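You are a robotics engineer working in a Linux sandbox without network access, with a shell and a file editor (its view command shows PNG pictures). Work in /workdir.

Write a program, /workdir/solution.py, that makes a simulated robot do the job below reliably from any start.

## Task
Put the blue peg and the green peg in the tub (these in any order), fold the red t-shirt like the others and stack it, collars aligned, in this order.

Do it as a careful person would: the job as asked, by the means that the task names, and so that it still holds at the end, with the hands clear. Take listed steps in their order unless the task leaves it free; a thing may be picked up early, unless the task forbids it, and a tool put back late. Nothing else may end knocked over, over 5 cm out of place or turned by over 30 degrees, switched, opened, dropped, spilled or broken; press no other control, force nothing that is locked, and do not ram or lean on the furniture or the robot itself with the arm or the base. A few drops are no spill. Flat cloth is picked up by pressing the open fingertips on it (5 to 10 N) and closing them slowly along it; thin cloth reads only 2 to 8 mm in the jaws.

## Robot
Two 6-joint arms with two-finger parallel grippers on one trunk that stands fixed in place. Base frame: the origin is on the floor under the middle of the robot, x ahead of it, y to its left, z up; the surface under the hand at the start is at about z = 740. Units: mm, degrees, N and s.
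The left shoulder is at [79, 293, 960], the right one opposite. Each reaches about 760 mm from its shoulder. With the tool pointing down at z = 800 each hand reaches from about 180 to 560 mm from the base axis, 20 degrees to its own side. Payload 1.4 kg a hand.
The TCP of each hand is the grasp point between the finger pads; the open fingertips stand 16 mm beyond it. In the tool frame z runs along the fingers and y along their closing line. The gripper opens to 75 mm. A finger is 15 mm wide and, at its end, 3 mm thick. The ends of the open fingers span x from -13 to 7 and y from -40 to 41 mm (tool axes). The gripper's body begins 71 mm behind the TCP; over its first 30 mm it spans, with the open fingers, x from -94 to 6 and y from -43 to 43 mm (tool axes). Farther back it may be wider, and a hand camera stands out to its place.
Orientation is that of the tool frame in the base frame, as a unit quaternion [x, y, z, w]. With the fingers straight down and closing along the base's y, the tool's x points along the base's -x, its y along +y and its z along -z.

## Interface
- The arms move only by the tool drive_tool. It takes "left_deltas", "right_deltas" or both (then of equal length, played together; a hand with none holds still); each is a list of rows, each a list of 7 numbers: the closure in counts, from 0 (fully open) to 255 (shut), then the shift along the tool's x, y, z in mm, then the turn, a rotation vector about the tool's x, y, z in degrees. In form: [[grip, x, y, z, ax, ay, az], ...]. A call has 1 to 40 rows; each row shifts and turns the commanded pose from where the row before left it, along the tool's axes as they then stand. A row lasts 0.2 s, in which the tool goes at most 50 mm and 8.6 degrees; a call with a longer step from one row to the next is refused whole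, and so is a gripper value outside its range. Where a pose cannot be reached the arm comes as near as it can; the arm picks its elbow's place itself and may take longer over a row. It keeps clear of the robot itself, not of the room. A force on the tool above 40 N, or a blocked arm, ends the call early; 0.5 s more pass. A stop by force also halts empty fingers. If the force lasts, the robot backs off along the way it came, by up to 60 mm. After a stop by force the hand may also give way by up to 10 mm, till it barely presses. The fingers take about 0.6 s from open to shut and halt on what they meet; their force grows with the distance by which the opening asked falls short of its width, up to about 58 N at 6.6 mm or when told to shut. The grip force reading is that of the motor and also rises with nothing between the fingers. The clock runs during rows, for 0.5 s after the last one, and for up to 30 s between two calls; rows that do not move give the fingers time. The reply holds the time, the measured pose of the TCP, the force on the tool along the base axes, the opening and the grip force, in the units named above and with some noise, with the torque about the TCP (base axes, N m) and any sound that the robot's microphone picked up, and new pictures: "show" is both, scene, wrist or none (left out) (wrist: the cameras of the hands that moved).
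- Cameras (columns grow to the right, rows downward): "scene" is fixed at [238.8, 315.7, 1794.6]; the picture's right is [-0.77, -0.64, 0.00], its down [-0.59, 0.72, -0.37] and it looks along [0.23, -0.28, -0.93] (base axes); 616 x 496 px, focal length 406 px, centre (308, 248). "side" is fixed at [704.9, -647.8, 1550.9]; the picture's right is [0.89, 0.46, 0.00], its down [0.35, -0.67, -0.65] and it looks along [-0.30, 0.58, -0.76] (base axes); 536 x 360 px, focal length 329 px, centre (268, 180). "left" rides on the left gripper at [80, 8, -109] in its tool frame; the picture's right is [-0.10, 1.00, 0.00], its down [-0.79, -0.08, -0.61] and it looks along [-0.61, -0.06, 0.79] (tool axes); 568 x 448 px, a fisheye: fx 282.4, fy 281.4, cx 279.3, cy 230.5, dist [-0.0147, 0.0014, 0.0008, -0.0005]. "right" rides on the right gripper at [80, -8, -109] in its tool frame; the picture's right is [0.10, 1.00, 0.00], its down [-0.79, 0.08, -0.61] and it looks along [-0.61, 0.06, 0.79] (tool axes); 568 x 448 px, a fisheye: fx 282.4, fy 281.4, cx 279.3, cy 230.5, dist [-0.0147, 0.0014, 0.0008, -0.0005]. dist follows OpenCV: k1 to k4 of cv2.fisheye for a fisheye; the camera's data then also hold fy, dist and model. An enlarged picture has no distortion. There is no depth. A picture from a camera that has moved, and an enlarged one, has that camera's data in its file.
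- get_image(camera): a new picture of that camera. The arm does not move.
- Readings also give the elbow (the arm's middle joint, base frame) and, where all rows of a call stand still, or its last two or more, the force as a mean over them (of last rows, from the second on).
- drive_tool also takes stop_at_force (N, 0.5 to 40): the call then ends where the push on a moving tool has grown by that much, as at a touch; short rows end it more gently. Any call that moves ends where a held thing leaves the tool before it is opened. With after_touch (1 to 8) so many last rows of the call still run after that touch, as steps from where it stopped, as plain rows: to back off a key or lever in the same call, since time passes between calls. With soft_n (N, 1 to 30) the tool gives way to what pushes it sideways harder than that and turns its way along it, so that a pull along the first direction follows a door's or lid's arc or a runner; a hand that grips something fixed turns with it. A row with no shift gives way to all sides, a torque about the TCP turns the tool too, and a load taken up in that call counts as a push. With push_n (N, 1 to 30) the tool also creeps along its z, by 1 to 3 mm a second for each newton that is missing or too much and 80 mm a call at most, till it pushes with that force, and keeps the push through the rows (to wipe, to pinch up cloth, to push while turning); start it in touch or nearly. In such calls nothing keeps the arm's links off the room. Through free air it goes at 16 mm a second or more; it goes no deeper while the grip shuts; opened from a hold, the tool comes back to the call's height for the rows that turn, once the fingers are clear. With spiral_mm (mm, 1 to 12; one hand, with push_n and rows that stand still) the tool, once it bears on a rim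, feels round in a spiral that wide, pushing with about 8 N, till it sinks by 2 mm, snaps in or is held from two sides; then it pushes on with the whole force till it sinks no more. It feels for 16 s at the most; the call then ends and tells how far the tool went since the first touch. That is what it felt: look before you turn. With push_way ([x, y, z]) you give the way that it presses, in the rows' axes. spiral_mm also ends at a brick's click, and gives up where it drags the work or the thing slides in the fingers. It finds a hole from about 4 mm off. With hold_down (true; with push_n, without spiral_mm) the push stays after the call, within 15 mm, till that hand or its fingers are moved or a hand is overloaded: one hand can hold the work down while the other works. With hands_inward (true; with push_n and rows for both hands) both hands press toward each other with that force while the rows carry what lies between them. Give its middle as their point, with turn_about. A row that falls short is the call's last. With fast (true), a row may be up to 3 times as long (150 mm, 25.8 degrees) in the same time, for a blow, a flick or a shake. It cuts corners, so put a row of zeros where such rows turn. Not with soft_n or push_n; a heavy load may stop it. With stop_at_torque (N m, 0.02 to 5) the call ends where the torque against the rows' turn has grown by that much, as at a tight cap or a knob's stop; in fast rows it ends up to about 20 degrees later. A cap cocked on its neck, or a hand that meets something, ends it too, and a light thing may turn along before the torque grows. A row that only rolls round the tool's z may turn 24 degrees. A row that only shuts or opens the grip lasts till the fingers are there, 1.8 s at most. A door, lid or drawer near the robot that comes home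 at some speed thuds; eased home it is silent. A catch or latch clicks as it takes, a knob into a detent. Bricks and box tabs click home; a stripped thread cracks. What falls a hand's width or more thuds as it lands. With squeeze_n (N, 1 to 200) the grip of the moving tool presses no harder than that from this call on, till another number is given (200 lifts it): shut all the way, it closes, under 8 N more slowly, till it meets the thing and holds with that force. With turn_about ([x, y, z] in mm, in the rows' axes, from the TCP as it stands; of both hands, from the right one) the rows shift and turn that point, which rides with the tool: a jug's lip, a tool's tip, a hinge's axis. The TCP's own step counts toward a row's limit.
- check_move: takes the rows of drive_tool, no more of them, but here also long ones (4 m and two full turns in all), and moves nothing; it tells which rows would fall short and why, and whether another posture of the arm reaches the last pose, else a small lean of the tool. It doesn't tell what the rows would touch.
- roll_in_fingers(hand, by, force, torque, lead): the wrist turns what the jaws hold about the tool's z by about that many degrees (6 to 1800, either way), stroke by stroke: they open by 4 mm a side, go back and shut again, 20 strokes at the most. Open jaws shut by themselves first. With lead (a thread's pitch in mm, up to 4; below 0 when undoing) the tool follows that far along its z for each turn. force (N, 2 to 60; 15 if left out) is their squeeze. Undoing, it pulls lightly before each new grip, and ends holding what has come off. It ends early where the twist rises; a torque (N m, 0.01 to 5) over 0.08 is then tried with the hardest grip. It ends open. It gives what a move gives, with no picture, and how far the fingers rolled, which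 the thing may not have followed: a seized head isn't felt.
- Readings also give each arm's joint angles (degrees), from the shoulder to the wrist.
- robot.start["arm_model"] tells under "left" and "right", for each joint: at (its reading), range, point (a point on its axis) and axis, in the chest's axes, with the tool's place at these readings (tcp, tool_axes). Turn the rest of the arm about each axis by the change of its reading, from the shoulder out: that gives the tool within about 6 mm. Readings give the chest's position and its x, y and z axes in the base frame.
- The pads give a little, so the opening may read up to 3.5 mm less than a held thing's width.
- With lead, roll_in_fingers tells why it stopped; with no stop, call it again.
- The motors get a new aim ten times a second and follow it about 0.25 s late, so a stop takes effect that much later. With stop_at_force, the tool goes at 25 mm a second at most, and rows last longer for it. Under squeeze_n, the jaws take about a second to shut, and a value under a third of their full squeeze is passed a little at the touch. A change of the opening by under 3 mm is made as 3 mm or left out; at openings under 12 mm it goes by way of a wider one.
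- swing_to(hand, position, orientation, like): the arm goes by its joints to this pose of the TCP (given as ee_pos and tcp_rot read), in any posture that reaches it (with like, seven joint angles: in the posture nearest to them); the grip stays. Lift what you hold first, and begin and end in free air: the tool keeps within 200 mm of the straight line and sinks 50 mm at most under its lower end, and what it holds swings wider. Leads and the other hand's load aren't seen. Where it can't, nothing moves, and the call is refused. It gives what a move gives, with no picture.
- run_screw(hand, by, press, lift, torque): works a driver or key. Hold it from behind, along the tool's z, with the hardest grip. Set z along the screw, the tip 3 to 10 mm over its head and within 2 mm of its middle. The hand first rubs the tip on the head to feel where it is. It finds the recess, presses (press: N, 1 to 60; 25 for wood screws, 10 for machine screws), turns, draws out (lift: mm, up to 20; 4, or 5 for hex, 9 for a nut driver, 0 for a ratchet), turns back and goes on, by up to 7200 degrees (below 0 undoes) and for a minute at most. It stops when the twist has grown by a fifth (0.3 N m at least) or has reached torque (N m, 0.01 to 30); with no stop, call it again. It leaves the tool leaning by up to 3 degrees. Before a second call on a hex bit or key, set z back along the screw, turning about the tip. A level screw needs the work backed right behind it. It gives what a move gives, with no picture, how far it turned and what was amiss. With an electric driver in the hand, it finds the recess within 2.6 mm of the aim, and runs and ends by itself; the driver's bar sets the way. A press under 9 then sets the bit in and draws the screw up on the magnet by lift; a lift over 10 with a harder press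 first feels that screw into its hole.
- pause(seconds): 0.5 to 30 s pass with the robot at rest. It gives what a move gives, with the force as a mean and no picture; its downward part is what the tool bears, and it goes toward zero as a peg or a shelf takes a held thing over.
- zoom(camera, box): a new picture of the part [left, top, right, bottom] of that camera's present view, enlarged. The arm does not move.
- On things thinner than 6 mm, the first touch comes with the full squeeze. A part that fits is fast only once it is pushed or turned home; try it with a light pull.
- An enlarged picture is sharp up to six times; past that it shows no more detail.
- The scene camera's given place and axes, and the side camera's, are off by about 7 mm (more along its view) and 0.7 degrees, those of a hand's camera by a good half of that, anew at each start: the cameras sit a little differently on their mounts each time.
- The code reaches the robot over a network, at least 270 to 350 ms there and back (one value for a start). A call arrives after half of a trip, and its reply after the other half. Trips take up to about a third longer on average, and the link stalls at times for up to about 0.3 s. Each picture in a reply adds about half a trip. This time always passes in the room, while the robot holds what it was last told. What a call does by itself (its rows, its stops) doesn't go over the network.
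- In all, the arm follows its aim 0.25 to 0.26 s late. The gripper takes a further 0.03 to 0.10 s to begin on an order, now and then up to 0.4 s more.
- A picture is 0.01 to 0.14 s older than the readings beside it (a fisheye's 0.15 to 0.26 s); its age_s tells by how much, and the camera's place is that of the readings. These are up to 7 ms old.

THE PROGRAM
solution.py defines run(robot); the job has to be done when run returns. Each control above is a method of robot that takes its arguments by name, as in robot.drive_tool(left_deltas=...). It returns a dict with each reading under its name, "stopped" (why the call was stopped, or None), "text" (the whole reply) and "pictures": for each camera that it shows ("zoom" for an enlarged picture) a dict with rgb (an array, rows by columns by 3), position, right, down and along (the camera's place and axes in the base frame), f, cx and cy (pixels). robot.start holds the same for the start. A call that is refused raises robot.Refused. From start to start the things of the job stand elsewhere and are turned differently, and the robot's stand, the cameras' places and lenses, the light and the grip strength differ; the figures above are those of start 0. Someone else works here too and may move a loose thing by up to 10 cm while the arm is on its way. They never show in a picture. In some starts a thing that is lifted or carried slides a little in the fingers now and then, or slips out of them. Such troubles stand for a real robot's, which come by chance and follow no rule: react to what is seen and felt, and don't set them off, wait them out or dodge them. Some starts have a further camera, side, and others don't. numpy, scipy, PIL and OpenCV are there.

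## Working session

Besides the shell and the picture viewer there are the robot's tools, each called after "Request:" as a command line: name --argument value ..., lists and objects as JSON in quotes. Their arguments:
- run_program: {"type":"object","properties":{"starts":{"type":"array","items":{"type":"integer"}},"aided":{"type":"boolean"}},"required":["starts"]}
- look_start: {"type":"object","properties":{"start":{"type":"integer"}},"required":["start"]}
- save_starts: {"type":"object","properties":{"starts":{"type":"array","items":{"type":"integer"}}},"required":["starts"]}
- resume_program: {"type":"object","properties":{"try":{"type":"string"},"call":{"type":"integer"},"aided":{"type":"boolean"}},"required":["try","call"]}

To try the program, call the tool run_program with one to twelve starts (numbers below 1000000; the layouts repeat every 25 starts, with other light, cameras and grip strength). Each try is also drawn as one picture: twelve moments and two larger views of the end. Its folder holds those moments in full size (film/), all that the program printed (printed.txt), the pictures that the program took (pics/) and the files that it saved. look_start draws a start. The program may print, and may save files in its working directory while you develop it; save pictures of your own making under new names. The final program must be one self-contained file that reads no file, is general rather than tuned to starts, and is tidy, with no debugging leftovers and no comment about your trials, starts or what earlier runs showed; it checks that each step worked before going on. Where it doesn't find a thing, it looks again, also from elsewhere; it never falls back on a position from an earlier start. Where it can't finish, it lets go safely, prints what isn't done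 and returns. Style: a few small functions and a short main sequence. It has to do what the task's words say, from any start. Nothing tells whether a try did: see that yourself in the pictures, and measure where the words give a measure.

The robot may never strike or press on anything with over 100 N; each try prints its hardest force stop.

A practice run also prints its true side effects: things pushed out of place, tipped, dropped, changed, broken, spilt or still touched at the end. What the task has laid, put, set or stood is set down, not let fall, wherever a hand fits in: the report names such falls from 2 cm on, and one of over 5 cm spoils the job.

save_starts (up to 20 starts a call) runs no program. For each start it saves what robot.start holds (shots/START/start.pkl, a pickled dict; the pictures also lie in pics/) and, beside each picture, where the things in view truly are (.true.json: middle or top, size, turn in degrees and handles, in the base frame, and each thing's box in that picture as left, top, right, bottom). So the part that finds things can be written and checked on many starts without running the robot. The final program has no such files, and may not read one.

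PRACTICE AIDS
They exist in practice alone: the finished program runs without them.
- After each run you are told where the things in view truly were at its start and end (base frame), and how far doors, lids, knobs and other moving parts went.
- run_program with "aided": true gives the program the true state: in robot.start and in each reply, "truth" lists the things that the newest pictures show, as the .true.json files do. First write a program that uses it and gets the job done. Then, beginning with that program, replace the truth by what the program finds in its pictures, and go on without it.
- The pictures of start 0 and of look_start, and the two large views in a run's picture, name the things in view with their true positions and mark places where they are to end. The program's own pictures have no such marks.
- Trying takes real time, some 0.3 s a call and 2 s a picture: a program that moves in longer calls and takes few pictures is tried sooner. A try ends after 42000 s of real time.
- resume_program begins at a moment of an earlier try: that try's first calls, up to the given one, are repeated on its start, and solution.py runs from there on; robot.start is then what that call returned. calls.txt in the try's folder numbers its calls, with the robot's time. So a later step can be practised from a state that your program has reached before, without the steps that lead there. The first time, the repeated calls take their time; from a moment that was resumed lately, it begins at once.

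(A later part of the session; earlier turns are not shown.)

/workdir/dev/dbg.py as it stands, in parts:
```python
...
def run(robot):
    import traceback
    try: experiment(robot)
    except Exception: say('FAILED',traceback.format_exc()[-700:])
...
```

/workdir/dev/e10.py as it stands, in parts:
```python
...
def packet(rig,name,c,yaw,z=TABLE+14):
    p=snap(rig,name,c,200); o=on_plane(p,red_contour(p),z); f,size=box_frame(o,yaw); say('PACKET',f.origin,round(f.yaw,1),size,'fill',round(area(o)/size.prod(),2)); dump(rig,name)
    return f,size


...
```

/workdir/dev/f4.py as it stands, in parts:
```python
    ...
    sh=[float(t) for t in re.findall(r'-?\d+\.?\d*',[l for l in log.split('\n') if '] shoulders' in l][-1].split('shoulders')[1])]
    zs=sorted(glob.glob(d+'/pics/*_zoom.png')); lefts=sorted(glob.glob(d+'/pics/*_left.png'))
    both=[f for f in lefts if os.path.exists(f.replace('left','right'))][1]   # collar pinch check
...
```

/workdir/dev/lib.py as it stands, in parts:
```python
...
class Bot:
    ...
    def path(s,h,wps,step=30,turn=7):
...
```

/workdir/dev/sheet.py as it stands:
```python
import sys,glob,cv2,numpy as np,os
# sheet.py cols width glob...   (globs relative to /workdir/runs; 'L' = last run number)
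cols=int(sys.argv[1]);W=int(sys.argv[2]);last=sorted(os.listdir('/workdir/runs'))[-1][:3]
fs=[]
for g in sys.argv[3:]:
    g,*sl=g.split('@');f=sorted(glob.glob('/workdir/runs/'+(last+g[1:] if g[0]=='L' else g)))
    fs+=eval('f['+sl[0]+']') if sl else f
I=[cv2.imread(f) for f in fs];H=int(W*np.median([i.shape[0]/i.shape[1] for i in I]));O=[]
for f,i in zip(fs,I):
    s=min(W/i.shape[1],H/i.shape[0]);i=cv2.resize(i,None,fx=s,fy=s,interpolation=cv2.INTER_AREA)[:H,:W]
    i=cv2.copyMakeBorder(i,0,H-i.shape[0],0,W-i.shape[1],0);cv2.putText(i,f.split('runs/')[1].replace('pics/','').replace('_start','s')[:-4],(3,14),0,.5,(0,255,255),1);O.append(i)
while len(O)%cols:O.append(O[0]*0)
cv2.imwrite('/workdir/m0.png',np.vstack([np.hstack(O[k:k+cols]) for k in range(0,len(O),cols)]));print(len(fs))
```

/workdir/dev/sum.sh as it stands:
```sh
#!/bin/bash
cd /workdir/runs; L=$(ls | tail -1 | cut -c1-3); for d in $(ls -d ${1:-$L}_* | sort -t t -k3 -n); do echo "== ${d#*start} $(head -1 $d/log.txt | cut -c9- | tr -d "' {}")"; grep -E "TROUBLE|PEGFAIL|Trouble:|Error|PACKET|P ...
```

Request:
run_program --starts '[125,126,127,128,129,130,131,132,133,135,136,137]' --aided true

```text
start 125: the program ran to its end; ended at 399 s after 175 calls; force stops 0; side effects: none; picture: runs/023_start125/film.png
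truly, at the start (base frame, mm): blue peg middle [430.0, 394.0, 747.0], turned -41.0 degrees; peg tub top [601.0, -387.0, 744.0], turned -83.0 degrees; green peg middle [560.0, 404.0, 747.0], turned -52.0 degrees; red t-shirt middle [444.0, 15.0, 742.0], its own corners (two of the hem, then the upper outer ends) [[677.0, 179.0, 742.0], [674.0, -154.0, 742.0], [326.0, -236.0, 743.0], [332.0, 269.0, 743.0]], the middle of its top edge [241.0, 17.0, 742.0], 100% lying open; black key stem middle [370.0, 795.0, 764.0], turned -90.0 degrees; brass contact rail middle [435.0, 777.0, 755.0], turned -90.0 degrees; black key stem middle [370.0, 830.0, 764.0], turned -90.0 degrees; black key stem middle [370.0, 865.0, 764.0], turned -90.0 degrees; folded yellow t-shirt middle [339.0, -402.0, 771.0], turned -86.0 degrees; black key stem middle [370.0, 900.0, 764.0], turned -90.0 degrees; folded blue t-shirt middle [352.0, -407.0, 750.0], turned -89.0 degrees
truly, at the end (base frame, mm): blue peg middle [613.0, -379.0, 751.0], turned 85.0 degrees; peg tub top [601.0, -387.0, 744.0], turned -83.0 degrees; green peg middle [613.0, -393.0, 766.0], turned -115.0 degrees; red t-shirt middle [326.0, -404.0, 795.0], its own corners (two of the hem, then the upper outer ends) [[397.0, -407.0, 793.0], [408.0, -434.0, 787.0], [365.0, -377.0, 795.0], [335.0, -331.0, 783.0]], the middle of its top edge [436.0, -394.0, 783.0], 27% lying open; white test lead middle [312.0, -664.0, 743.0]; red test lead middle [312.0, -766.0, 743.0]; folded yellow t-shirt middle [336.0, -398.0, 771.0], turned -87.0 degrees; folded blue t-shirt middle [348.0, -404.0, 750.0], turned -90.0 degrees; black key stem middle [370.0, 795.0, 764.0], turned -90.0 degrees; white test plug middle [430.0, -640.0,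 746.0], turned -90.0 degrees; black key stem middle [370.0, 830.0, 764.0], turned -90.0 degrees; white test plug middle [430.0, -688.0, 746.0], turned -90.0 degrees; red test plug middle [430.0, -742.0, 746.0], turned -90.0 degrees; brass contact rail middle [435.0, 777.0, 755.0], turned -90.0 degrees; black key stem middle [370.0, 865.0, 764.0], turned -90.0 degrees; red test plug middle [430.0, -790.0, 746.0], turned -90.0 degrees

start 126: the program ran to its end; ended at 410 s after 182 calls; force stops 0; side effects: none; picture: runs/023_start126/film.png
truly, at the start (base frame, mm): blue peg middle [649.0, 306.0, 747.0], turned 142.0 degrees; peg tub top [574.0, -357.0, 744.0], turned -56.0 degrees; green peg middle [241.0, 252.0, 747.0], turned -48.0 degrees; red t-shirt middle [401.0, -35.0, 742.0], its own corners (two of the hem, then the upper outer ends) [[621.0, 146.0, 742.0], [643.0, -186.0, 742.0], [303.0, -295.0, 743.0], [269.0, 209.0, 743.0]], the middle of its top edge [199.0, -49.0, 742.0], 100% lying open; black key stem middle [320.0, 745.0, 764.0], turned -90.0 degrees; brass contact rail middle [385.0, 727.0, 755.0], turned -90.0 degrees; black key stem middle [320.0, 780.0, 764.0], turned -90.0 degrees; black key stem middle [320.0, 815.0, 764.0], turned -90.0 degrees; black key stem middle [320.0, 850.0, 764.0], turned -90.0 degrees; folded yellow t-shirt middle [276.0, -421.0, 771.0], turned -91.0 degrees; folded blue t-shirt middle [287.0, -430.0, 750.0], turned -93.0 degrees
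truly, at the end (base frame, mm): blue peg middle [570.0, -352.0, 751.0], turned -75.0 degrees; peg tub top [574.0, -357.0, 744.0], turned -56.0 degrees; green peg middle [591.0, -346.0, 753.0], turned 107.0 degrees; red t-shirt middle [263.0, -418.0, 795.0], its own corners (two of the hem, then the upper outer ends) [[350.0, -345.0, 792.0], [340.0, -453.0, 790.0], [310.0, -443.0, 788.0], [279.0, -448.0, 799.0]], the middle of its top edge [375.0, -410.0, 783.0], 28% lying open; white test lead middle [262.0, -714.0, 743.0]; folded yellow t-shirt middle [276.0, -420.0, 771.0], turned -91.0 degrees; folded blue t-shirt middle [286.0, -430.0, 750.0], turned -93.0 degrees; red test lead middle [262.0, -816.0, 743.0]; white test plug middle [380.0, -690.0, 746.0], turned -90.0 degrees; white test plug middle [380.0, -738.0, 746.0], turned -90.0 degrees; red test plug middle [380.0, -792.0, 746.0], turned -90.0 degrees

start 127: the program ran to its end; ended at 449 s after 201 calls; force stops 0; side effects: none; picture: runs/023_start127/film.png
truly, at the start (base frame, mm): blue peg middle [598.0, 302.0, 747.0], turned 85.0 degrees; peg tub top [533.0, -441.0, 744.0], turned -75.0 degrees; green peg middle [237.0, 354.0, 747.0], turned -130.0 degrees; red t-shirt middle [393.0, -10.0, 742.0], its own corners (two of the hem, then the upper outer ends) [[602.0, 184.0, 742.0], [643.0, -146.0, 742.0], [310.0, -274.0, 743.0], [248.0, 226.0, 743.0]], the middle of its top edge [192.0, -35.0, 742.0], 100% lying open; folded yellow t-shirt middle [298.0, -392.0, 771.0], turned -87.0 degrees; folded blue t-shirt middle [310.0, -398.0, 750.0], turned -89.0 degrees; black key stem middle [320.0, 795.0, 764.0], turned -90.0 degrees; brass contact rail middle [385.0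, 777.0, 755.0], turned -90.0 degrees; black key stem middle [320.0, 830.0, 764.0], turned -90.0 degrees; tub middle [533.0, -441.0, 765.0], turned -75.0 degrees; black key stem middle [320.0, 865.0, 764.0], turned -90.0 degrees
truly, at the end (base frame, mm): blue peg middle [531.0, -437.0, 751.0], turned -78.0 degrees; peg tub top [533.0, -441.0, 744.0], turned -75.0 degrees; green peg middle [529.0, -436.0, 766.0], turned 101.0 degrees; red t-shirt middle [283.0, -386.0, 795.0], its own corners (two of the hem, then the upper outer ends) [[368.0, -340.0, 794.0], [368.0, -420.0, 790.0], [318.0, -345.0, 809.0], [244.0, -307.0, 780.0]], the middle of its top edge [396.0, -358.0, 783.0], 27% lying open; white test lead middle [262.0, -664.0, 743.0]; red test lead middle [262.0, -766.0, 743.0]; folded yellow t-shirt middle [298.0, -393.0, 771.0], turned -87.0 degrees; folded blue t-shirt middle [310.0, -398.0, 750.0], turned -89.0 degrees; white test plug middle [380.0, -640.0, 746.0], turned -90.0 degrees; white test plug middle [380.0, -688.0, 746.0], turned -90.0 degrees; red test plug middle [380.0, -742.0, 746.0], turned -90.0 degrees; red test plug middle [380.0, -790.0, 746.0], turned -90.0 degrees; brown test plug middle [381.0, -844.0, 746.0], turned -90.0 degrees

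start 128: the program ran to its end; ended at 406 s after 175 calls; force stops 0; side effects: none; picture: runs/023_start128/film.png
truly, at the start (base frame, mm): blue peg middle [470.0, 269.0, 747.0], turned -137.0 degrees; peg tub top [647.0, -342.0, 744.0], turned -73.0 degrees; green peg middle [444.0, 348.0, 747.0], turned 159.0 degrees; red t-shirt middle [440.0, -22.0, 742.0], its own corners (two of the hem, then the upper outer ends) [[661.0, 158.0, 742.0], [681.0, -174.0, 742.0], [341.0, -281.0, 743.0], [309.0, 222.0, 743.0]], the middle of its top edge [238.0, -35.0, 742.0], 100% lying open; folded yellow t-shirt middle [355.0, -392.0, 771.0], turned -70.0 degrees; folded blue t-shirt middle [368.0, -393.0, 750.0], turned -73.0 degrees
truly, at the end (base frame, mm): blue peg middle [662.0, -332.0, 751.0], turned 108.0 degrees; peg tub top [647.0, -342.0, 744.0], turned -73.0 degrees; green peg middle [646.0, -355.0, 751.0], turned 99.0 degrees; red t-shirt middle [348.0, -395.0, 795.0], its own corners (two of the hem, then the upper outer ends) [[411.0, -341.0, 789.0], [432.0, -396.0, 802.0], [402.0, -483.0, 790.0], [367.0, -315.0, 797.0]], the middle of its top edge [458.0, -366.0, 783.0], 28% lying open; white test lead middle [312.0, -664.0, 743.0]; red test lead middle [312.0, -766.0, 743.0]; black key stem middle [370.0, 795.0, 764.0], turned -90.0 degrees; folded yellow t-shirt middle [355.0, -391.0, 771.0], turned -70.0 degrees; white test plug middle [430.0, -640.0, 746.0], turned -90.0 degrees; folded blue t-shirt middle [368.0, -392.0, 750.0], turned -73.0 degrees; white test plug middle [430.0, -688.0, 746.0], turned -90.0 degrees; red test plug middle [430.0, -742.0, 746.0], turned -90.0 degrees; brass contact rail middle [435.0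, 777.0, 755.0], turned -90.0 degrees; red test plug middle [430.0, -790.0, 746.0], turned -90.0 degrees

start 129: the program ran to its end; ended at 401 s after 172 calls; force stops 0; side effects: none; picture: runs/023_start129/film.png
truly, at the start (base frame, mm): blue peg middle [359.0, 389.0, 747.0], turned 166.0 degrees; peg tub top [543.0, -225.0, 744.0], turned -98.0 degrees; green peg middle [628.0, 434.0, 747.0], turned 84.0 degrees; red t-shirt middle [408.0, 96.0, 742.0], its own corners (two of the hem, then the upper outer ends) [[624.0, 283.0, 742.0], [653.0, -49.0, 742.0], [316.0, -165.0, 743.0], [271.0, 338.0, 743.0]], the middle of its top edge [206.0, 78.0, 742.0], 100% lying open; folded yellow t-shirt middle [289.0, -352.0, 771.0], turned -80.0 degrees; tub middle [543.0, -225.0, 765.0], turned -98.0 degrees; folded blue t-shirt middle [302.0, -351.0, 750.0], turned -83.0 degrees
truly, at the end (base frame, mm): blue peg middle [546.0, -230.0, 751.0], turned 83.0 degrees; peg tub top [543.0, -225.0, 744.0], turned -98.0 degrees; green peg middle [543.0, -228.0, 766.0], turned 84.0 degrees; red t-shirt middle [275.0, -360.0, 797.0], its own corners (two of the hem, then the upper outer ends) [[355.0, -342.0, 798.0], [336.0, -350.0, 797.0], [336.0, -425.0, 795.0], [266.0, -292.0, 783.0]], the middle of its top edge [385.0, -344.0, 787.0], 26% lying open; folded yellow t-shirt middle [287.0, -354.0, 771.0], turned -81.0 degrees; folded blue t-shirt middle [301.0, -353.0, 750.0], turned -83.0 degrees; white test lead middle [262.0, -564.0, 743.0]; white test plug middle [380.0, -540.0, 746.0], turned -90.0 degrees; white test plug middle [380.0, -588.0, 746.0], turned -90.0 degrees; red test lead middle [262.0, -666.0, 743.0]; tub middle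 [543.0, -225.0, 765.0], turned -98.0 degrees; red test plug middle [380.0, -642.0, 746.0], turned -90.0 degrees; red test plug middle [380.0, -690.0, 746.0], turned -90.0 degrees; brass contact rail middle [385.0, 877.0, 755.0], turned -90.0 degrees

start 130: the program ran to its end; ended at 400 s after 180 calls; force stops 0; side effects: red tee is still touched; picture: runs/023_start130/film.png
truly, at the start (base frame, mm): blue peg middle [537.0, 463.0, 747.0], turned 66.0 degrees; peg tub top [570.0, -248.0, 744.0], turned -79.0 degrees; green peg middle [317.0, 401.0, 747.0], turned 105.0 degrees; red t-shirt middle [399.0, 103.0, 742.0], its own corners (two of the hem, then the upper outer ends) [[618.0, 285.0, 742.0], [641.0, -47.0, 742.0], [302.0, -157.0, 743.0], [267.0, 346.0, 743.0]], the middle of its top edge [197.0, 88.0, 742.0], 100% lying open; folded yellow t-shirt middle [272.0, -333.0, 771.0], turned -92.0 degrees; folded blue t-shirt middle [282.0, -344.0, 750.0], turned -95.0 degrees; tub middle [570.0, -248.0, 765.0], turned -79.0 degrees
truly, at the end (base frame, mm): blue peg middle [568.0, -266.0, 751.0], turned 88.0 degrees; peg tub top [570.0, -250.0, 744.0], turned -79.0 degrees; green peg middle [568.0, -267.0, 766.0], turned 88.0 degrees; red t-shirt middle [259.0, -335.0, 797.0], its own corners (two of the hem, then the upper outer ends) [[336.0, -314.0, 792.0], [314.0, -331.0, 789.0], [299.0, -301.0, 813.0], [311.0, -260.0, 791.0]], the middle of its top edge [373.0, -319.0, 783.0], 26% lying open; folded yellow t-shirt middle [272.0, -333.0, 771.0], turned -92.0 degrees; folded blue t-shirt middle [282.0, -344.0, 750.0], turned -95.0 degrees; white test lead middle [262.0, -564.0, 743.0]; white test plug middle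 [380.0, -540.0, 746.0], turned -90.0 degrees; white test plug middle [380.0, -588.0, 746.0], turned -90.0 degrees; tub middle [570.0, -250.0, 765.0], turned -79.0 degrees; red test lead middle [262.0, -666.0, 743.0]; red test plug middle [380.0, -642.0, 746.0], turned -90.0 degrees; red test plug middle [380.0, -690.0, 746.0], turned -90.0 degrees
trouble: the right hand cannot reach [ 574. -257.  839.]
trouble: the right hand cannot reach [ 572. -253.  838.]

start 131: the program ran to its end; ended at 428 s after 184 calls; force stops 0; side effects: none; picture: runs/023_start131/film.png
truly, at the start (base frame, mm): blue peg middle [425.0, 323.0, 747.0], turned -173.0 degrees; peg tub top [632.0, -323.0, 744.0], turned -61.0 degrees; green peg middle [512.0, 251.0, 747.0], turned 17.0 degrees; red t-shirt middle [476.0, 21.0, 742.0], its own corners (two of the hem, then the upper outer ends) [[703.0, 193.0, 742.0], [711.0, -140.0, 742.0], [367.0, -234.0, 743.0], [355.0, 270.0, 743.0]], the middle of its top edge [273.0, 16.0, 742.0], 100% lying open; black key stem middle [370.0, 795.0, 764.0], turned -90.0 degrees; brass contact rail middle [435.0, 777.0, 755.0], turned -90.0 degrees; black key stem middle [370.0, 830.0, 764.0], turned -90.0 degrees; black key stem middle [370.0, 865.0, 764.0], turned -90.0 degrees; black key stem middle [370.0, 900.0, 764.0], turned -90.0 degrees
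truly, at the end (base frame, mm): blue peg middle [640.0, -312.0, 751.0], turned 106.0 degrees; peg tub top [632.0, -323.0, 744.0], turned -61.0 degrees; green peg middle [637.0, -316.0, 766.0], turned -72.0 degrees; red t-shirt middle [333.0, -450.0, 797.0], its own corners (two of the hem, then the upper outer ends) [[405.0, -423.0, 789.0], [387.0, -464.0, 790.0], [379.0, -426.0, 821.0], [388.0, -383.0, 816.0]], the middle of its top edge [439.0, -472.0, 783.0], 26% lying open; white test lead middle [312.0, -664.0, 743.0]; folded yellow t-shirt middle [347.0, -464.0, 771.0], turned -110.0 degrees; red test lead middle [312.0, -766.0, 743.0]; folded blue t-shirt middle [353.0, -472.0, 750.0], turned -113.0 degrees; black key stem middle [370.0, 795.0, 764.0], turned -90.0 degrees; white test plug middle [430.0, -640.0, 746.0], turned -90.0 degrees; white test plug middle [430.0, -688.0, 746.0], turned -90.0 degrees; black key stem middle [370.0, 830.0, 764.0], turned -90.0 degrees; red test plug middle [430.0, -742.0, 746.0], turned -90.0 degrees; black key stem middle [370.0, 865.0, 764.0], turned -90.0 degrees; brass contact rail middle [435.0, 777.0, 755.0], turned -90.0 degrees; red test plug middle [430.0, -790.0, 746.0], turned -90.0 degrees

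start 132: the program ran to its end; ended at 433 s after 189 calls; force stops 0; side effects: none; picture: runs/023_start132/film.png
truly, at the start (base frame, mm): blue peg middle [377.0, 379.0, 747.0], turned -91.0 degrees; peg tub top [577.0, -380.0, 744.0], turned -115.0 degrees; green peg middle [468.0, 396.0, 747.0], turned 31.0 degrees; red t-shirt middle [400.0, 54.0, 742.0], its own corners (two of the hem, then the upper outer ends) [[624.0, 231.0, 742.0], [639.0, -102.0, 742.0], [297.0, -204.0, 743.0], [274.0, 301.0, 743.0]], the middle of its top edge [197.0, 45.0, 742.0], 100% lying open; black key stem middle [320.0, 845.0, 764.0], turned -90.0 degrees; brass contact rail middle [385.0, 827.0, 755.0], turned -90.0 degrees; black key stem middle [320.0, 880.0, 764.0], turned -90.0 degrees; folded yellow t-shirt middle [319.0, -392.0, 771.0], turned -90.0 degrees; folded blue t-shirt middle [330.0, -400.0, 750.0], turned -92.0 degrees; black key stem middle [320.0, 915.0, 764.0], turned -90.0 degrees; black key stem middle [320.0, 950.0, 764.0], turned -90.0 degrees; tub middle [577.0, -380.0, 765.0], turned -115.0 degrees
truly, at the end (base frame, mm): blue peg middle [592.0, -386.0, 751.0], turned -104.0 degrees; peg tub top [577.0, -380.0, 744.0], turned -115.0 degrees; green peg middle [569.0, -392.0, 753.0], turned 88.0 degrees; red t-shirt middle [302.0, -387.0, 793.0], its own corners (two of the hem, then the upper outer ends) [[370.0, -358.0, 796.0], [367.0, -460.0, 787.0], [370.0, -372.0, 789.0], [332.0, -289.0, 786.0]], the middle of its top edge [423.0, -380.0, 783.0], 30% lying open; white test lead middle [262.0, -614.0, 743.0]; red test lead middle [262.0, -716.0, 743.0]; white test plug middle [380.0, -590.0, 746.0], turned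 -90.0 degrees; white test plug middle [380.0, -638.0, 746.0], turned -90.0 degrees; folded yellow t-shirt middle [319.0, -392.0, 771.0], turned -90.0 degrees; red test plug middle [380.0, -692.0, 746.0], turned -90.0 degrees; folded blue t-shirt middle [330.0, -400.0, 750.0], turned -92.0 degrees; red test plug middle [380.0, -740.0, 746.0], turned -90.0 degrees; brown test plug middle [381.0, -794.0, 746.0], turned -90.0 degrees
trouble: the right hand cannot reach [ 575. -388.  838.]

start 133: the program ran to its end; ended at 409 s after 184 calls; force stops 0; side effects: none; picture: runs/023_start133/film.png
truly, at the start (base frame, mm): blue peg middle [493.0, 428.0, 747.0], turned 6.0 degrees; peg tub top [552.0, -446.0, 744.0], turned -110.0 degrees; green peg middle [461.0, 305.0, 747.0], turned -68.0 degrees; red t-shirt middle [426.0, -4.0, 742.0], its own corners (two of the hem, then the upper outer ends) [[647.0, 176.0, 742.0], [667.0, -156.0, 742.0], [327.0, -263.0, 743.0], [296.0, 240.0, 743.0]], the middle of its top edge [223.0, -17.0, 742.0], 100% lying open; folded yellow t-shirt middle [291.0, -449.0, 771.0], turned -78.0 degrees; black key stem middle [320.0, 795.0, 764.0], turned -90.0 degrees; folded blue t-shirt middle [305.0, -448.0, 750.0], turned -80.0 degrees; brass contact rail middle [385.0, 777.0, 755.0], turned -90.0 degrees; black key stem middle [320.0, 830.0, 764.0], turned -90.0 degrees
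truly, at the end (base frame, mm): blue peg middle [548.0, -453.0, 751.0], turned -108.0 degrees; peg tub top [552.0, -446.0, 744.0], turned -110.0 degrees; green peg middle [550.0, -450.0, 766.0], turned -108.0 degrees; red t-shirt middle [279.0, -448.0, 795.0], its own corners (two of the hem, then the upper outer ends) [[357.0, -407.0, 787.0], [356.0, -444.0, 791.0], [310.0, -451.0, 788.0], [276.0, -431.0, 793.0]], the middle of its top edge [393.0, -418.0, 783.0], 27% lying open; white test lead middle [262.0, -664.0, 743.0]; folded yellow t-shirt middle [291.0, -449.0, 771.0], turned -78.0 degrees; red test lead middle [262.0, -766.0, 743.0]; folded blue t-shirt middle [305.0, -448.0, 750.0], turned -80.0 degrees; white test plug middle [380.0, -640.0, 746.0], turned -90.0 degrees; white test plug middle [380.0, -688.0, 746.0], turned -90.0 degrees; red test plug middle [380.0, -742.0, 746.0], turned -90.0 degrees; red test plug middle [380.0, -790.0, 746.0], turned -90.0 degrees; brown test plug middle [381.0, -844.0, 746.0], turned -90.0 degrees

start 135: the program ran to its end; ended at 435 s after 187 calls; force stops 0; side effects: none; picture: runs/023_start135/film.png
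truly, at the start (base frame, mm): blue peg middle [411.0, 264.0, 747.0], turned 144.0 degrees; peg tub top [611.0, -296.0, 744.0], turned -98.0 degrees; green peg middle [559.0, 330.0, 747.0], turned 132.0 degrees; red t-shirt middle [453.0, 11.0, 742.0], its own corners (two of the hem, then the upper outer ends) [[663.0, 204.0, 742.0], [702.0, -127.0, 742.0], [368.0, -253.0, 743.0], [309.0, 249.0, 743.0]], the middle of its top edge [252.0, -12.0, 742.0], 100% lying open; black key stem middle [370.0, 795.0, 764.0], turned -90.0 degrees; brass contact rail middle [435.0, 777.0, 755.0], turned -90.0 degrees; black key stem middle [370.0, 830.0, 764.0], turned -90.0 degrees; folded yellow t-shirt middle [342.0, -431.0, 771.0], turned -84.0 degrees
truly, at the end (base frame, mm): blue peg middle [615.0, -282.0, 751.0], turned -88.0 degrees; peg tub top [611.0, -296.0, 744.0], turned -98.0 degrees; green peg middle [615.0, -290.0, 766.0], turned -88.0 degrees; red t-shirt middle [330.0, -427.0, 794.0], its own corners (two of the hem, then the upper outer ends) [[413.0, -376.0, 793.0], [403.0, -422.0, 792.0], [404.0, -397.0, 792.0], [367.0, -357.0, 795.0]], the middle of its top edge [437.0, -409.0, 783.0], 27% lying open; white test lead middle [312.0, -664.0, 743.0]; folded yellow t-shirt middle [337.0, -425.0, 771.0], turned -87.0 degrees; red test lead middle [312.0, -766.0, 743.0]; folded blue t-shirt middle [350.0, -431.0, 750.0], turned -89.0 degrees; black key stem middle [370.0, 795.0, 764.0], turned -90.0 degrees; white test plug middle [430.0, -640.0, 746.0], turned -90.0 degrees; white test plug middle [430.0, -688.0, 746.0], turned -90.0 degrees; black key stem middle [370.0, 830.0, 764.0], turned -90.0 degrees; red test plug middle [430.0, -742.0, 746.0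], turned -90.0 degrees; brass contact rail middle [435.0, 777.0, 755.0], turned -90.0 degrees; red test plug middle [430.0, -790.0, 746.0], turned -90.0 degrees
trouble: it found no way there; nothing moved

start 136: the program ran to its end; ended at 429 s after 184 calls; force stops 0; side effects: none; picture: runs/023_start136/film.png
truly, at the start (base frame, mm): blue peg middle [496.0, 265.0, 747.0], turned 33.0 degrees; peg tub top [700.0, -394.0, 744.0], turned -102.0 degrees; green peg middle [516.0, 401.0, 747.0], turned 175.0 degrees; red t-shirt middle [473.0, 36.0, 742.0], its own corners (two of the hem, then the upper outer ends) [[696.0, 214.0, 742.0], [713.0, -119.0, 742.0], [371.0, -222.0, 743.0], [345.0, 282.0, 743.0]], the middle of its top edge [270.0, 25.0, 742.0], 100% lying open; black key stem middle [370.0, 795.0, 764.0], turned -90.0 degrees; brass contact rail middle [435.0, 777.0, 755.0], turned -90.0 degrees; black key stem middle [370.0, 830.0, 764.0], turned -90.0 degrees; black key stem middle [370.0, 865.0, 764.0], turned -90.0 degrees; folded yellow t-shirt middle [327.0, -391.0, 771.0], turned -79.0 degrees; folded blue t-shirt middle [340.0, -390.0, 750.0], turned -82.0 degrees; black key stem middle [370.0, 900.0, 764.0], turned -90.0 degrees
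truly, at the end (base frame, mm): blue peg middle [711.0, -411.0, 751.0], turned 74.0 degrees; peg tub top [700.0, -394.0, 744.0], turned -102.0 degrees; green peg middle [730.0, -412.0, 753.0], turned 75.0 degrees; red t-shirt middle [313.0, -390.0, 793.0], its own corners (two of the hem, then the upper outer ends) [[389.0, -342.0, 794.0], [391.0, -412.0, 791.0], [343.0, -367.0, 793.0], [345.0, -308.0, 793.0]], the middle of its top edge [427.0, -369.0, 783.0], 30% lying open; white test lead middle [312.0, -664.0, 743.0]; red test lead middle [312.0, -766.0, 743.0]; folded yellow t-shirt middle [324.0, -386.0, 771.0], turned -79.0 degrees; folded blue t-shirt middle [338.0, -386.0, 750.0], turned -82.0 degrees; white test plug middle [430.0, -640.0, 746.0], turned -90.0 degrees; white test plug middle [430.0, -688.0, 746.0], turned -90.0 degrees; red test plug middle [430.0, -742.0, 746.0], turned -90.0 degrees; red test plug middle [430.0, -790.0, 746.0], turned -90.0 degrees

start 137: the program ran to its end; ended at 484 s after 212 calls; force stops 0; side effects: none; picture: runs/023_start137/film.png
truly, at the start (base frame, mm): blue peg middle [476.0, 258.0, 747.0], turned -121.0 degrees; peg tub top [635.0, -388.0, 744.0], turned -109.0 degrees; green peg middle [372.0, 262.0, 747.0], turned 29.0 degrees; red t-shirt middle [386.0, -73.0, 742.0], its own corners (two of the hem, then the upper outer ends) [[616.0, 95.0, 742.0], [619.0, -237.0, 742.0], [273.0, -326.0, 743.0], [269.0, 178.0, 743.0]], the middle of its top edge [183.0, -75.0, 742.0], 100% lying open
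truly, at the end (base frame, mm): blue peg middle [658.0, -395.0, 751.0], turned -105.0 degrees; peg tub top [635.0, -388.0, 744.0], turned -109.0 degrees; green peg middle [638.0, -391.0, 755.0], turned -100.0 degrees; red t-shirt middle [288.0, -497.0, 795.0], its own corners (two of the hem, then the upper outer ends) [[371.0, -406.0, 786.0], [370.0, -491.0, 801.0], [345.0, -564.0, 781.0], [309.0, -461.0, 790.0]], the middle of its top edge [389.0, -464.0, 788.0], 29% lying open; folded yellow t-shirt middle [290.0, -488.0, 771.0], turned -67.0 degrees; white test lead middle [262.0, -714.0, 743.0]; folded blue t-shirt middle [302.0, -491.0, 750.0], turned -70.0 degrees; red test lead middle [262.0, -816.0, 743.0]; white test plug middle [380.0, -690.0, 746.0], turned -90.0 degrees; white test plug middle [380.0, -738.0, 746.0], turned -90.0 degrees
trouble: the peg is not in the jaws
trouble: the right hand cannot reach [ 644. -401.  838.]
trouble: the right hand cannot reach [ 642. -390.  838.]
```

```bash
cd /workdir/dev; ./sum.sh 023 'TRUTH final|TRUTH packet|hem seen|depth|FAILED' | cut -c1-150; python3 sheet.py 6 320 'L_*/packet.png' 'L_*/final.png'
```

```text
== 125 
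 depth 34
 hem seen 202 212 (-86, 55)
 TRUTH packet top 42.0 mid (0 0 16) neck (112 -6 2) hem (51 -27 18) (82 -18 15) slv (17 30 19) (18 81 1) 
 PACKET [410.8  12.9] -2.1 [225.  188.6] fill 0.9 sides 94 -94
 PLAN 70 0 0 0
 PLAN first 0 -25
 PLAN over [110.   5.] [15, 52, 47]
 RESULT [  4.1 -10.8] [2.9 1.6] 0.5
 TRUTH final top 39.0 mid (-11 -5 15) neck (100 -2 1) hem (59 -12 11) (70 -39 5) slv (30 19 13) (2 65 1) 
 TRUTH final top 35.0 mid (-10 -5 13) neck (100 -1 1) hem (60 -12 11) (70 -39 5) slv (30 19 13) (2 66 1) 
 [231.7  14.6] -1.6 [92 89 84 82 80 77 59 62] [84 86 85 85 84 82 77 75]
== 126 sag:6,rear:15,spread:3
 depth 34
 MISSED
 hem seen 216 213 (-82, 108)
 TRUTH packet top 38.0 mid (0 0 13) neck (116 0 2) hem (80 39 9) (82 -26 8) slv (46 -24 10) (5 -38 18) 
 PACKET [411.6 -28.3] 4.1 [232.7 205.7] fill 0.88 sides 102 -100
 PLAN 70 0 8 -25
 PLAN first -25 -25
 PLAN over [104.  85.] [51, 51, 29]
 RESULT [-24.5 -13.5] [-3.9 18.8] 6.1
 TRUTH final top 40.0 mid (-13 1 14) neck (98 11 1) hem (72 76 10) (64 -30 8) slv (34 -22 6) (2 -27 17) 
 TRUTH final top 39.0 mid (-13 1 13) neck (98 11 1) hem (72 76 10) (64 -31 8) slv (34 -22 6) (3 -27 17) 
 [225.2 -45.4] 1.7 [ 84  95  97  99 102 103 105 104] [82 84 82 82 86 84 82 80]
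== 127 g:60,rear:20,sbite:46
 depth 34
 MISSED
 MISSED
 hem seen 210 206 (-94, -36)
 TRUTH packet top 41.0 mid (0 0 14) neck (110 24 5) hem (76 33 9) (89 -19 13) slv (17 50 23) (-53 87 12) 
 PACKET [419.7 -12.6] 10.9 [228.2 200.4] fill 0.87 sides 96 -99
 PLAN 60 0 8 -15
 PLAN first -15 -25
 PLAN over [113.  20.] [21, 51, 38]
 RESULT [-5.2 -9.9] [-0.3 12.7] 6.3
 TRUTH final top 39.0 mid (-14 7 14) neck (99 29 1) hem (72 49 12) (68 -30 8) slv (21 47 28) (-52 90 8) 
 TRUTH final top 38.0 mid (-14 7 13) neck (99 29 1) hem (72 49 12) (68 -30 8) slv (22 46 27) (-49 88 -2) 
 [233.6 -52.8] 11.0 [82 86 81 78 80 80 85 86] [86 91 96 98 98 99 97 96]
== 128 g:80,slack:0
 depth 34
 hem seen 206 210 (-82, 86)
 TRUTH packet top 39.0 mid (0 0 15) neck (112 -4 2) hem (72 13 15) (77 -12 16) slv (23 -95 6) (39 64 17) 
 PACKET [408.6 -21.5] 0.2 [227.6 192.8] fill 0.87 sides 93 -87
 PLAN 80 0 0 -5
 PLAN first -5 -25
 PLAN over [100.   0.] [5, 39, 35]
 RESULT [1.6 1.8] [3.2 6.6] -1.2
 TRUTH final top 38.0 mid (-7 0 14) neck (105 -8 1) hem (70 27 7) (70 -30 19) slv (11 -103 8) (37 67 15) 
 TRUTH final top 35.0 mid (-7 -1 13) neck (105 -11 1) hem (69 27 7) (70 -31 20) slv (12 -102 8) (37 67 15) 
 [233.6 -32.4] 4.0 [92 93 92 92 90 87 82 79] [90 85 81 80 80 80 78 77]
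== 129 sag:6,low:45,spread:3,sbite:46
 depth 41.478690896258854
 hem seen 204 208 (-75, 73)
 TRUTH packet top 37.0 mid (0 0 15) neck (110 10 2) hem (80 22 19) (55 17 10) slv (60 -62 11) (7 112 1) 
 PACKET [387.3 107.3] 6.3 [229.7 207.9] fill 0.79 sides 80 -98
 PLAN 70 0 8 -30
 PLAN first -20 -25
 PLAN over [104.   0.] [30, 52, 29]
 RESULT [-20.6  -8. ] [-10.   -3.6] -0.6
 TRUTH final top 42.0 mid (-12 -4 15) neck (98 -5 6) hem (68 1 16) (49 -3 15) slv (37 -77 13) (-11 64 0) 
 FAILED                      ~~~~~~~~~~~~^^^^^^^^^^^^^^^^^^^^^^^^^^^^^^^^^^^^
<run_path>.Trouble: a hand fell short of its way
 [209.1  78.2] 5.1 [92 86 82 81 81 77 70 69] [84 89 91 91 86 77 65 61]
== 130 g:60,sag:4,rear:10,slack:0
 TROUBLE the right hand cannot reach [ 574. -257.  839.]
 TROUBLE the right hand cannot reach [ 572. -253.  838.]
 depth 34
 hem seen 214 207 (-82, 70)
 TRUTH packet top 40.0 mid (0 0 14) neck (120 14 3) hem (75 13 19) (50 15 9) slv (26 46 24) (43 78 5) 
 PACKET [404.2  93.7] 3.6 [239.3 178. ] fill 0.91 sides 85 -88
 PLAN 60 0 8 -20
 PLAN first -20 -25
 PLAN over [113.  10.] [50, 50, 38]
 RESULT [-25.8  -4.2] [-6.1 -1.7] 1.4
 TRUTH final top 39.0 mid (-12 -2 15) neck (100 17 1) hem (63 21 10) (41 3 7) slv (25 32 31) (36 74 9) 
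 FAILED d({arm:dict(key,step=12)},60))
<run_path>.Trouble: a hand fell short of its way
 [204.8  83.7] 3.6 [94 89 81 76 80 85 90 91] [83 83 88 88 82 71 60 55]
== 131 rear:15,sweep:160
 depth 34
 hem seen 218 212 (-84, 80)
 TRUTH packet top 52.0 mid (0 0 15) neck (100 -10 2) hem (72 6 9) (58 -6 9) slv (29 49 31) (43 72 10) 
 PACKET [420.   23.6] -2.7 [228.5 187. ] fill 0.87 sides 92 -92
 PLAN 70 0 0 30
 PLAN first 25 -25
 PLAN over [ 80. 100.] [51, 51, 41]
 RESULT [-3.7  0.8] [-3.2 20.2] 6.5
 TRUTH final top 60.0 mid (-17 8 17) neck (89 23 1) hem (39 58 7) (37 14 8) slv (17 46 41) (13 85 33) 
 TRUTH final top 56.0 mid (-17 8 15) neck (89 23 1) hem (40 58 7) (37 13 8) slv (17 46 39) (10 90 34) 
 [225.7  18.2] 1.0 [91 86 80 77 83 87 91 91] [83 89 90 90 87 82 74 68]
== 132 sag:4,spread:3,slack:0
 TROUBLE the right hand cannot reach [ 575. -388.  838.]
 depth 34
 hem seen 211 215 (-50, 85)
 TRUTH packet top 37.0 mid (0 0 13) neck (115 16 2) hem (68 23 17) (77 -43 9) slv (32 29 14) (18 99 11) 
 PACKET [409.6  44.5] 6.7 [233.8 207.3] fill 0.88 sides 98 -101
 PLAN 70 0 0 -5
 PLAN first -5 -25
 PLAN over [110.  10.] [15, 52, 38]
 RESULT [-8.6 -1.1] [ 3.3 18.4] -1.8
 TRUTH final top 37.0 mid (-17 5 13) neck (104 12 1) hem (51 34 14) (47 -68 6) slv (51 20 7) (12 102 3) 
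 TRUTH final top 32.0 mid (-17 4 11) neck (104 12 1) hem (51 34 14) (48 -68 5) slv (51 20 7) (13 103 4) 
 [220.5  33.6] 4.9 [89 85 83 81 83 82 84 84] [ 86  92  96  98 100 101 103 101]
== 133 sbite:46
 depth 34
 hem seen 0 213 (-134, -74)
 TRUTH packet top 42.0 mid (0 0 15) neck (120 3 2) hem (79 9 5) (78 -8 14) slv (30 -13 7) (-2 22 10) 
 PACKET [398.8   0.8] 2.6 [229.8 182.5] fill 0.92 sides 90 -91
 PLAN 70 5 24 -25
 PLAN first -25 -25
 PLAN over [89. 30.] [18, 46, 35]
 RESULT [9.8 5.5] [8.5 4.9] 1.2
 TRUTH final top 40.0 mid (-11 3 15) neck (106 9 1) hem (73 27 5) (64 -8 9) slv (18 -5 6) (-10 20 12) 
 TRUTH final top 40.0 mid (-11 3 13) neck (106 9 1) hem (73 27 5) (64 -8 9) slv (18 -5 6) (-10 20 11) 
 [223.3 -10. ] 3.4 [85 85 80 79 77 73 72 70] [81 87 89 88 86 85 80 78]
== 135 g:60,sag:6,rear:15,H:210
 TROUBLE it found no way there; nothing moved
 depth 34
 hem seen 211 210 (-77, 72)
 TRUTH packet top 42.0 mid (0 0 14) neck (105 11 2) hem (82 18 14) (62 17 8) slv (8 21 35) (40 65 10) 
 PACKET [409.6   0.1] 6.5 [223.5 182.9] fill 0.89 sides 87 -88
 PLAN 60 0 0 -5
 PLAN first -5 -25
 PLAN over [120.  50.] [20, 48, 41]
 RESULT [ 1.2 -0.5] [-0.5 11.9] 1.6
 TRUTH final top 37.0 mid (-7 -1 14) neck (100 9 1) hem (78 44 10) (66 0 10) slv (68 25 9) (33 66 13) 
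 TRUTH final top 36.0 mid (-7 -1 12) neck (100 10 1) hem (78 44 11) (66 0 10) slv (68 24 10) (33 66 13) 
 [232.  -21.7] 6.3 [94 89 83 82 83 82 81 81] [85 87 87 84 80 76 66 64]
== 136 g:80,sag:6,spread:9
 depth 34
 hem seen 198 212 (-97, 81)
 TRUTH packet top 35.0 mid (0 0 13) neck (117 0 2) hem (79 18 13) (75 -33 10) slv (26 15 21) (47 68 10) 
 PACKET [405.3  19.7] -0.0 [235.7 197.5] fill 0.91 sides 97 -98
 PLAN 80 0 8 -10
 PLAN first -10 -25
 PLAN over [96. -0.] [11, 49, 47]
 RESULT [-4.9 -6. ] [ 0.7 12.6] 1.5
 TRUTH final top 38.0 mid (-12 -1 13) neck (104 -2 1) hem (72 30 12) (60 -38 9) slv (22 15 11) (35 72 12) 
 TRUTH final top 30.0 mid (-11 -1 11) neck (104 -2 1) hem (72 30 12) (60 -38 9) slv (22 15 11) (35 72 11) 
 [228.7  26.4] 1.0 [89 86 82 82 83 84 87 87] [87 92 94 94 93 92 87 86]
== 137 
 TROUBLE the peg is not in the jaws
 TROUBLE the right hand cannot reach [ 644. -401.  838.]
 TROUBLE the right hand cannot reach [ 642. -390.  838.]
 depth 34
 MISSED
 MISSED
 hem seen 211 207 (-68, 119)
 TRUTH packet top 36.0 mid (0 0 14) neck (110 -10 8) hem (106 36 12) (87 -25 13) slv (19 -93 19) (27 27 5) 
 PACKET [390.  -51.2] -3.3 [224.5 202.3] fill 0.91 sides 99 -98
 PLAN 70 10 72 -35
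 PLAN first -25 -25
 PLAN over [53.  0.] [15, 39, 35]
 RESULT [ 20.4 -10.4] [5.9 5.6] -0.3
 TRUTH final top 39.0 mid (-4 -6 14) neck (101 -14 5) hem (106 43 4) (72 -33 18) slv (20 -91 0) (28 17 8) 
 TRUTH final top 35.0 mid (-5 -7 13) neck (100 -16 6) hem (106 43 4) (72 -34 19) slv (20 -91 -1) (28 17 8) 
 [214.7 -77.8] -0.5 [86 96 97 98 98 98 96 97] [87 85 82 81 81 81 82 81]
24
```

View /workdir/m0.png

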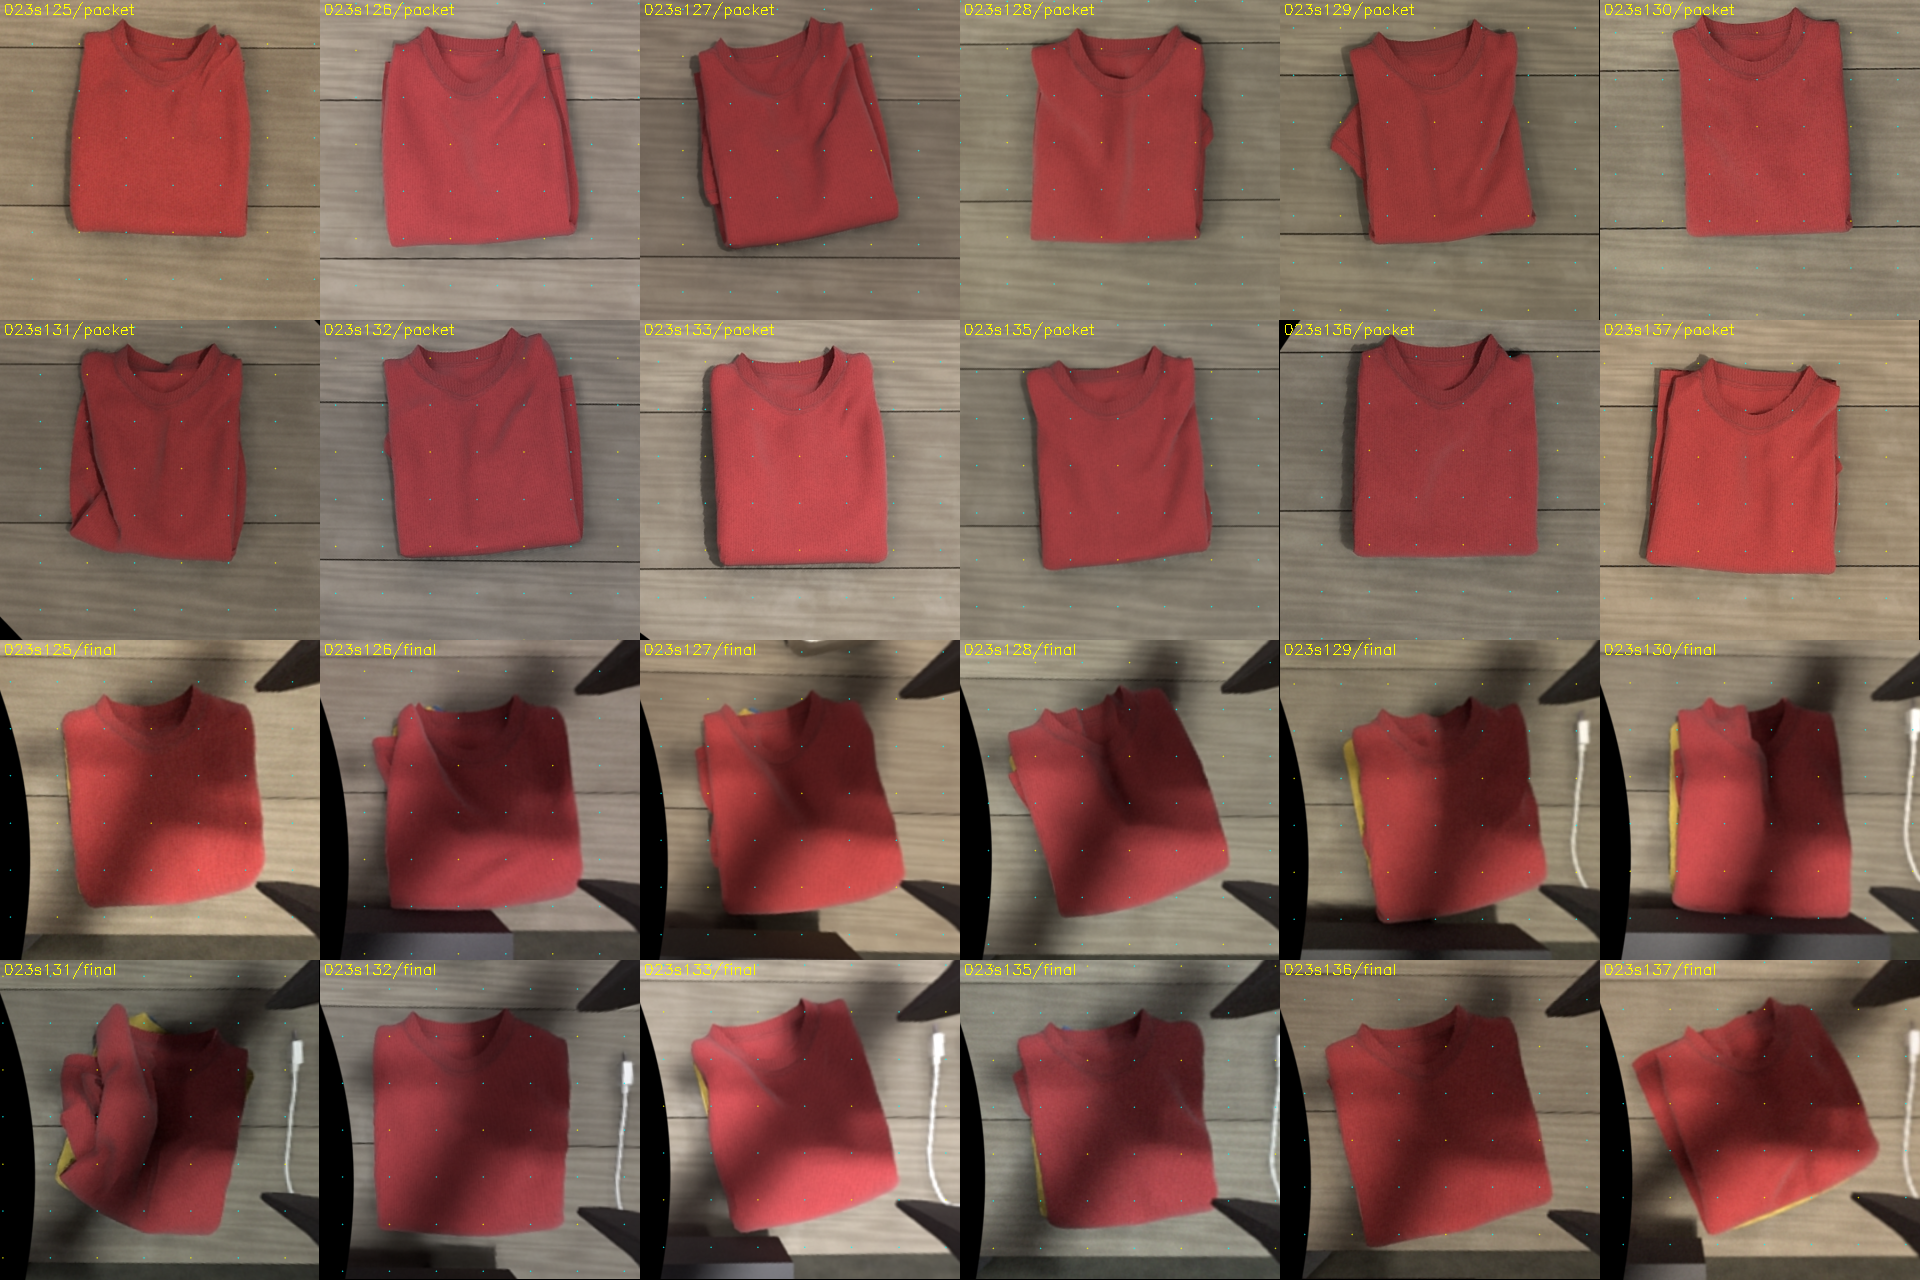

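```bash
cd /workdir/dev; python3 - <<'EOF'
import glob,os,subprocess
L=[]
for s in (110,100,104,106):
    d=f'/workdir/runs/022_start{s}/pics/'
    both=[f for f in sorted(glob.glob(d+'*_left.png')) if os.path.exists(f.replace('left','right'))]
    i=[k for k,f in enumerate(both) if k>0][0]
    z=[f for f in sorted(glob.glob(d+'*_zoom.png')) if f>both[2]][0]
    L+=[both[2],both[2].replace('left','right'),z,d+'../packet.png']
subprocess.run(['python3','sheet.py','4','480']+[f.replace('/workdir/runs/','') for f in L])
EOF
```

```text
16
```

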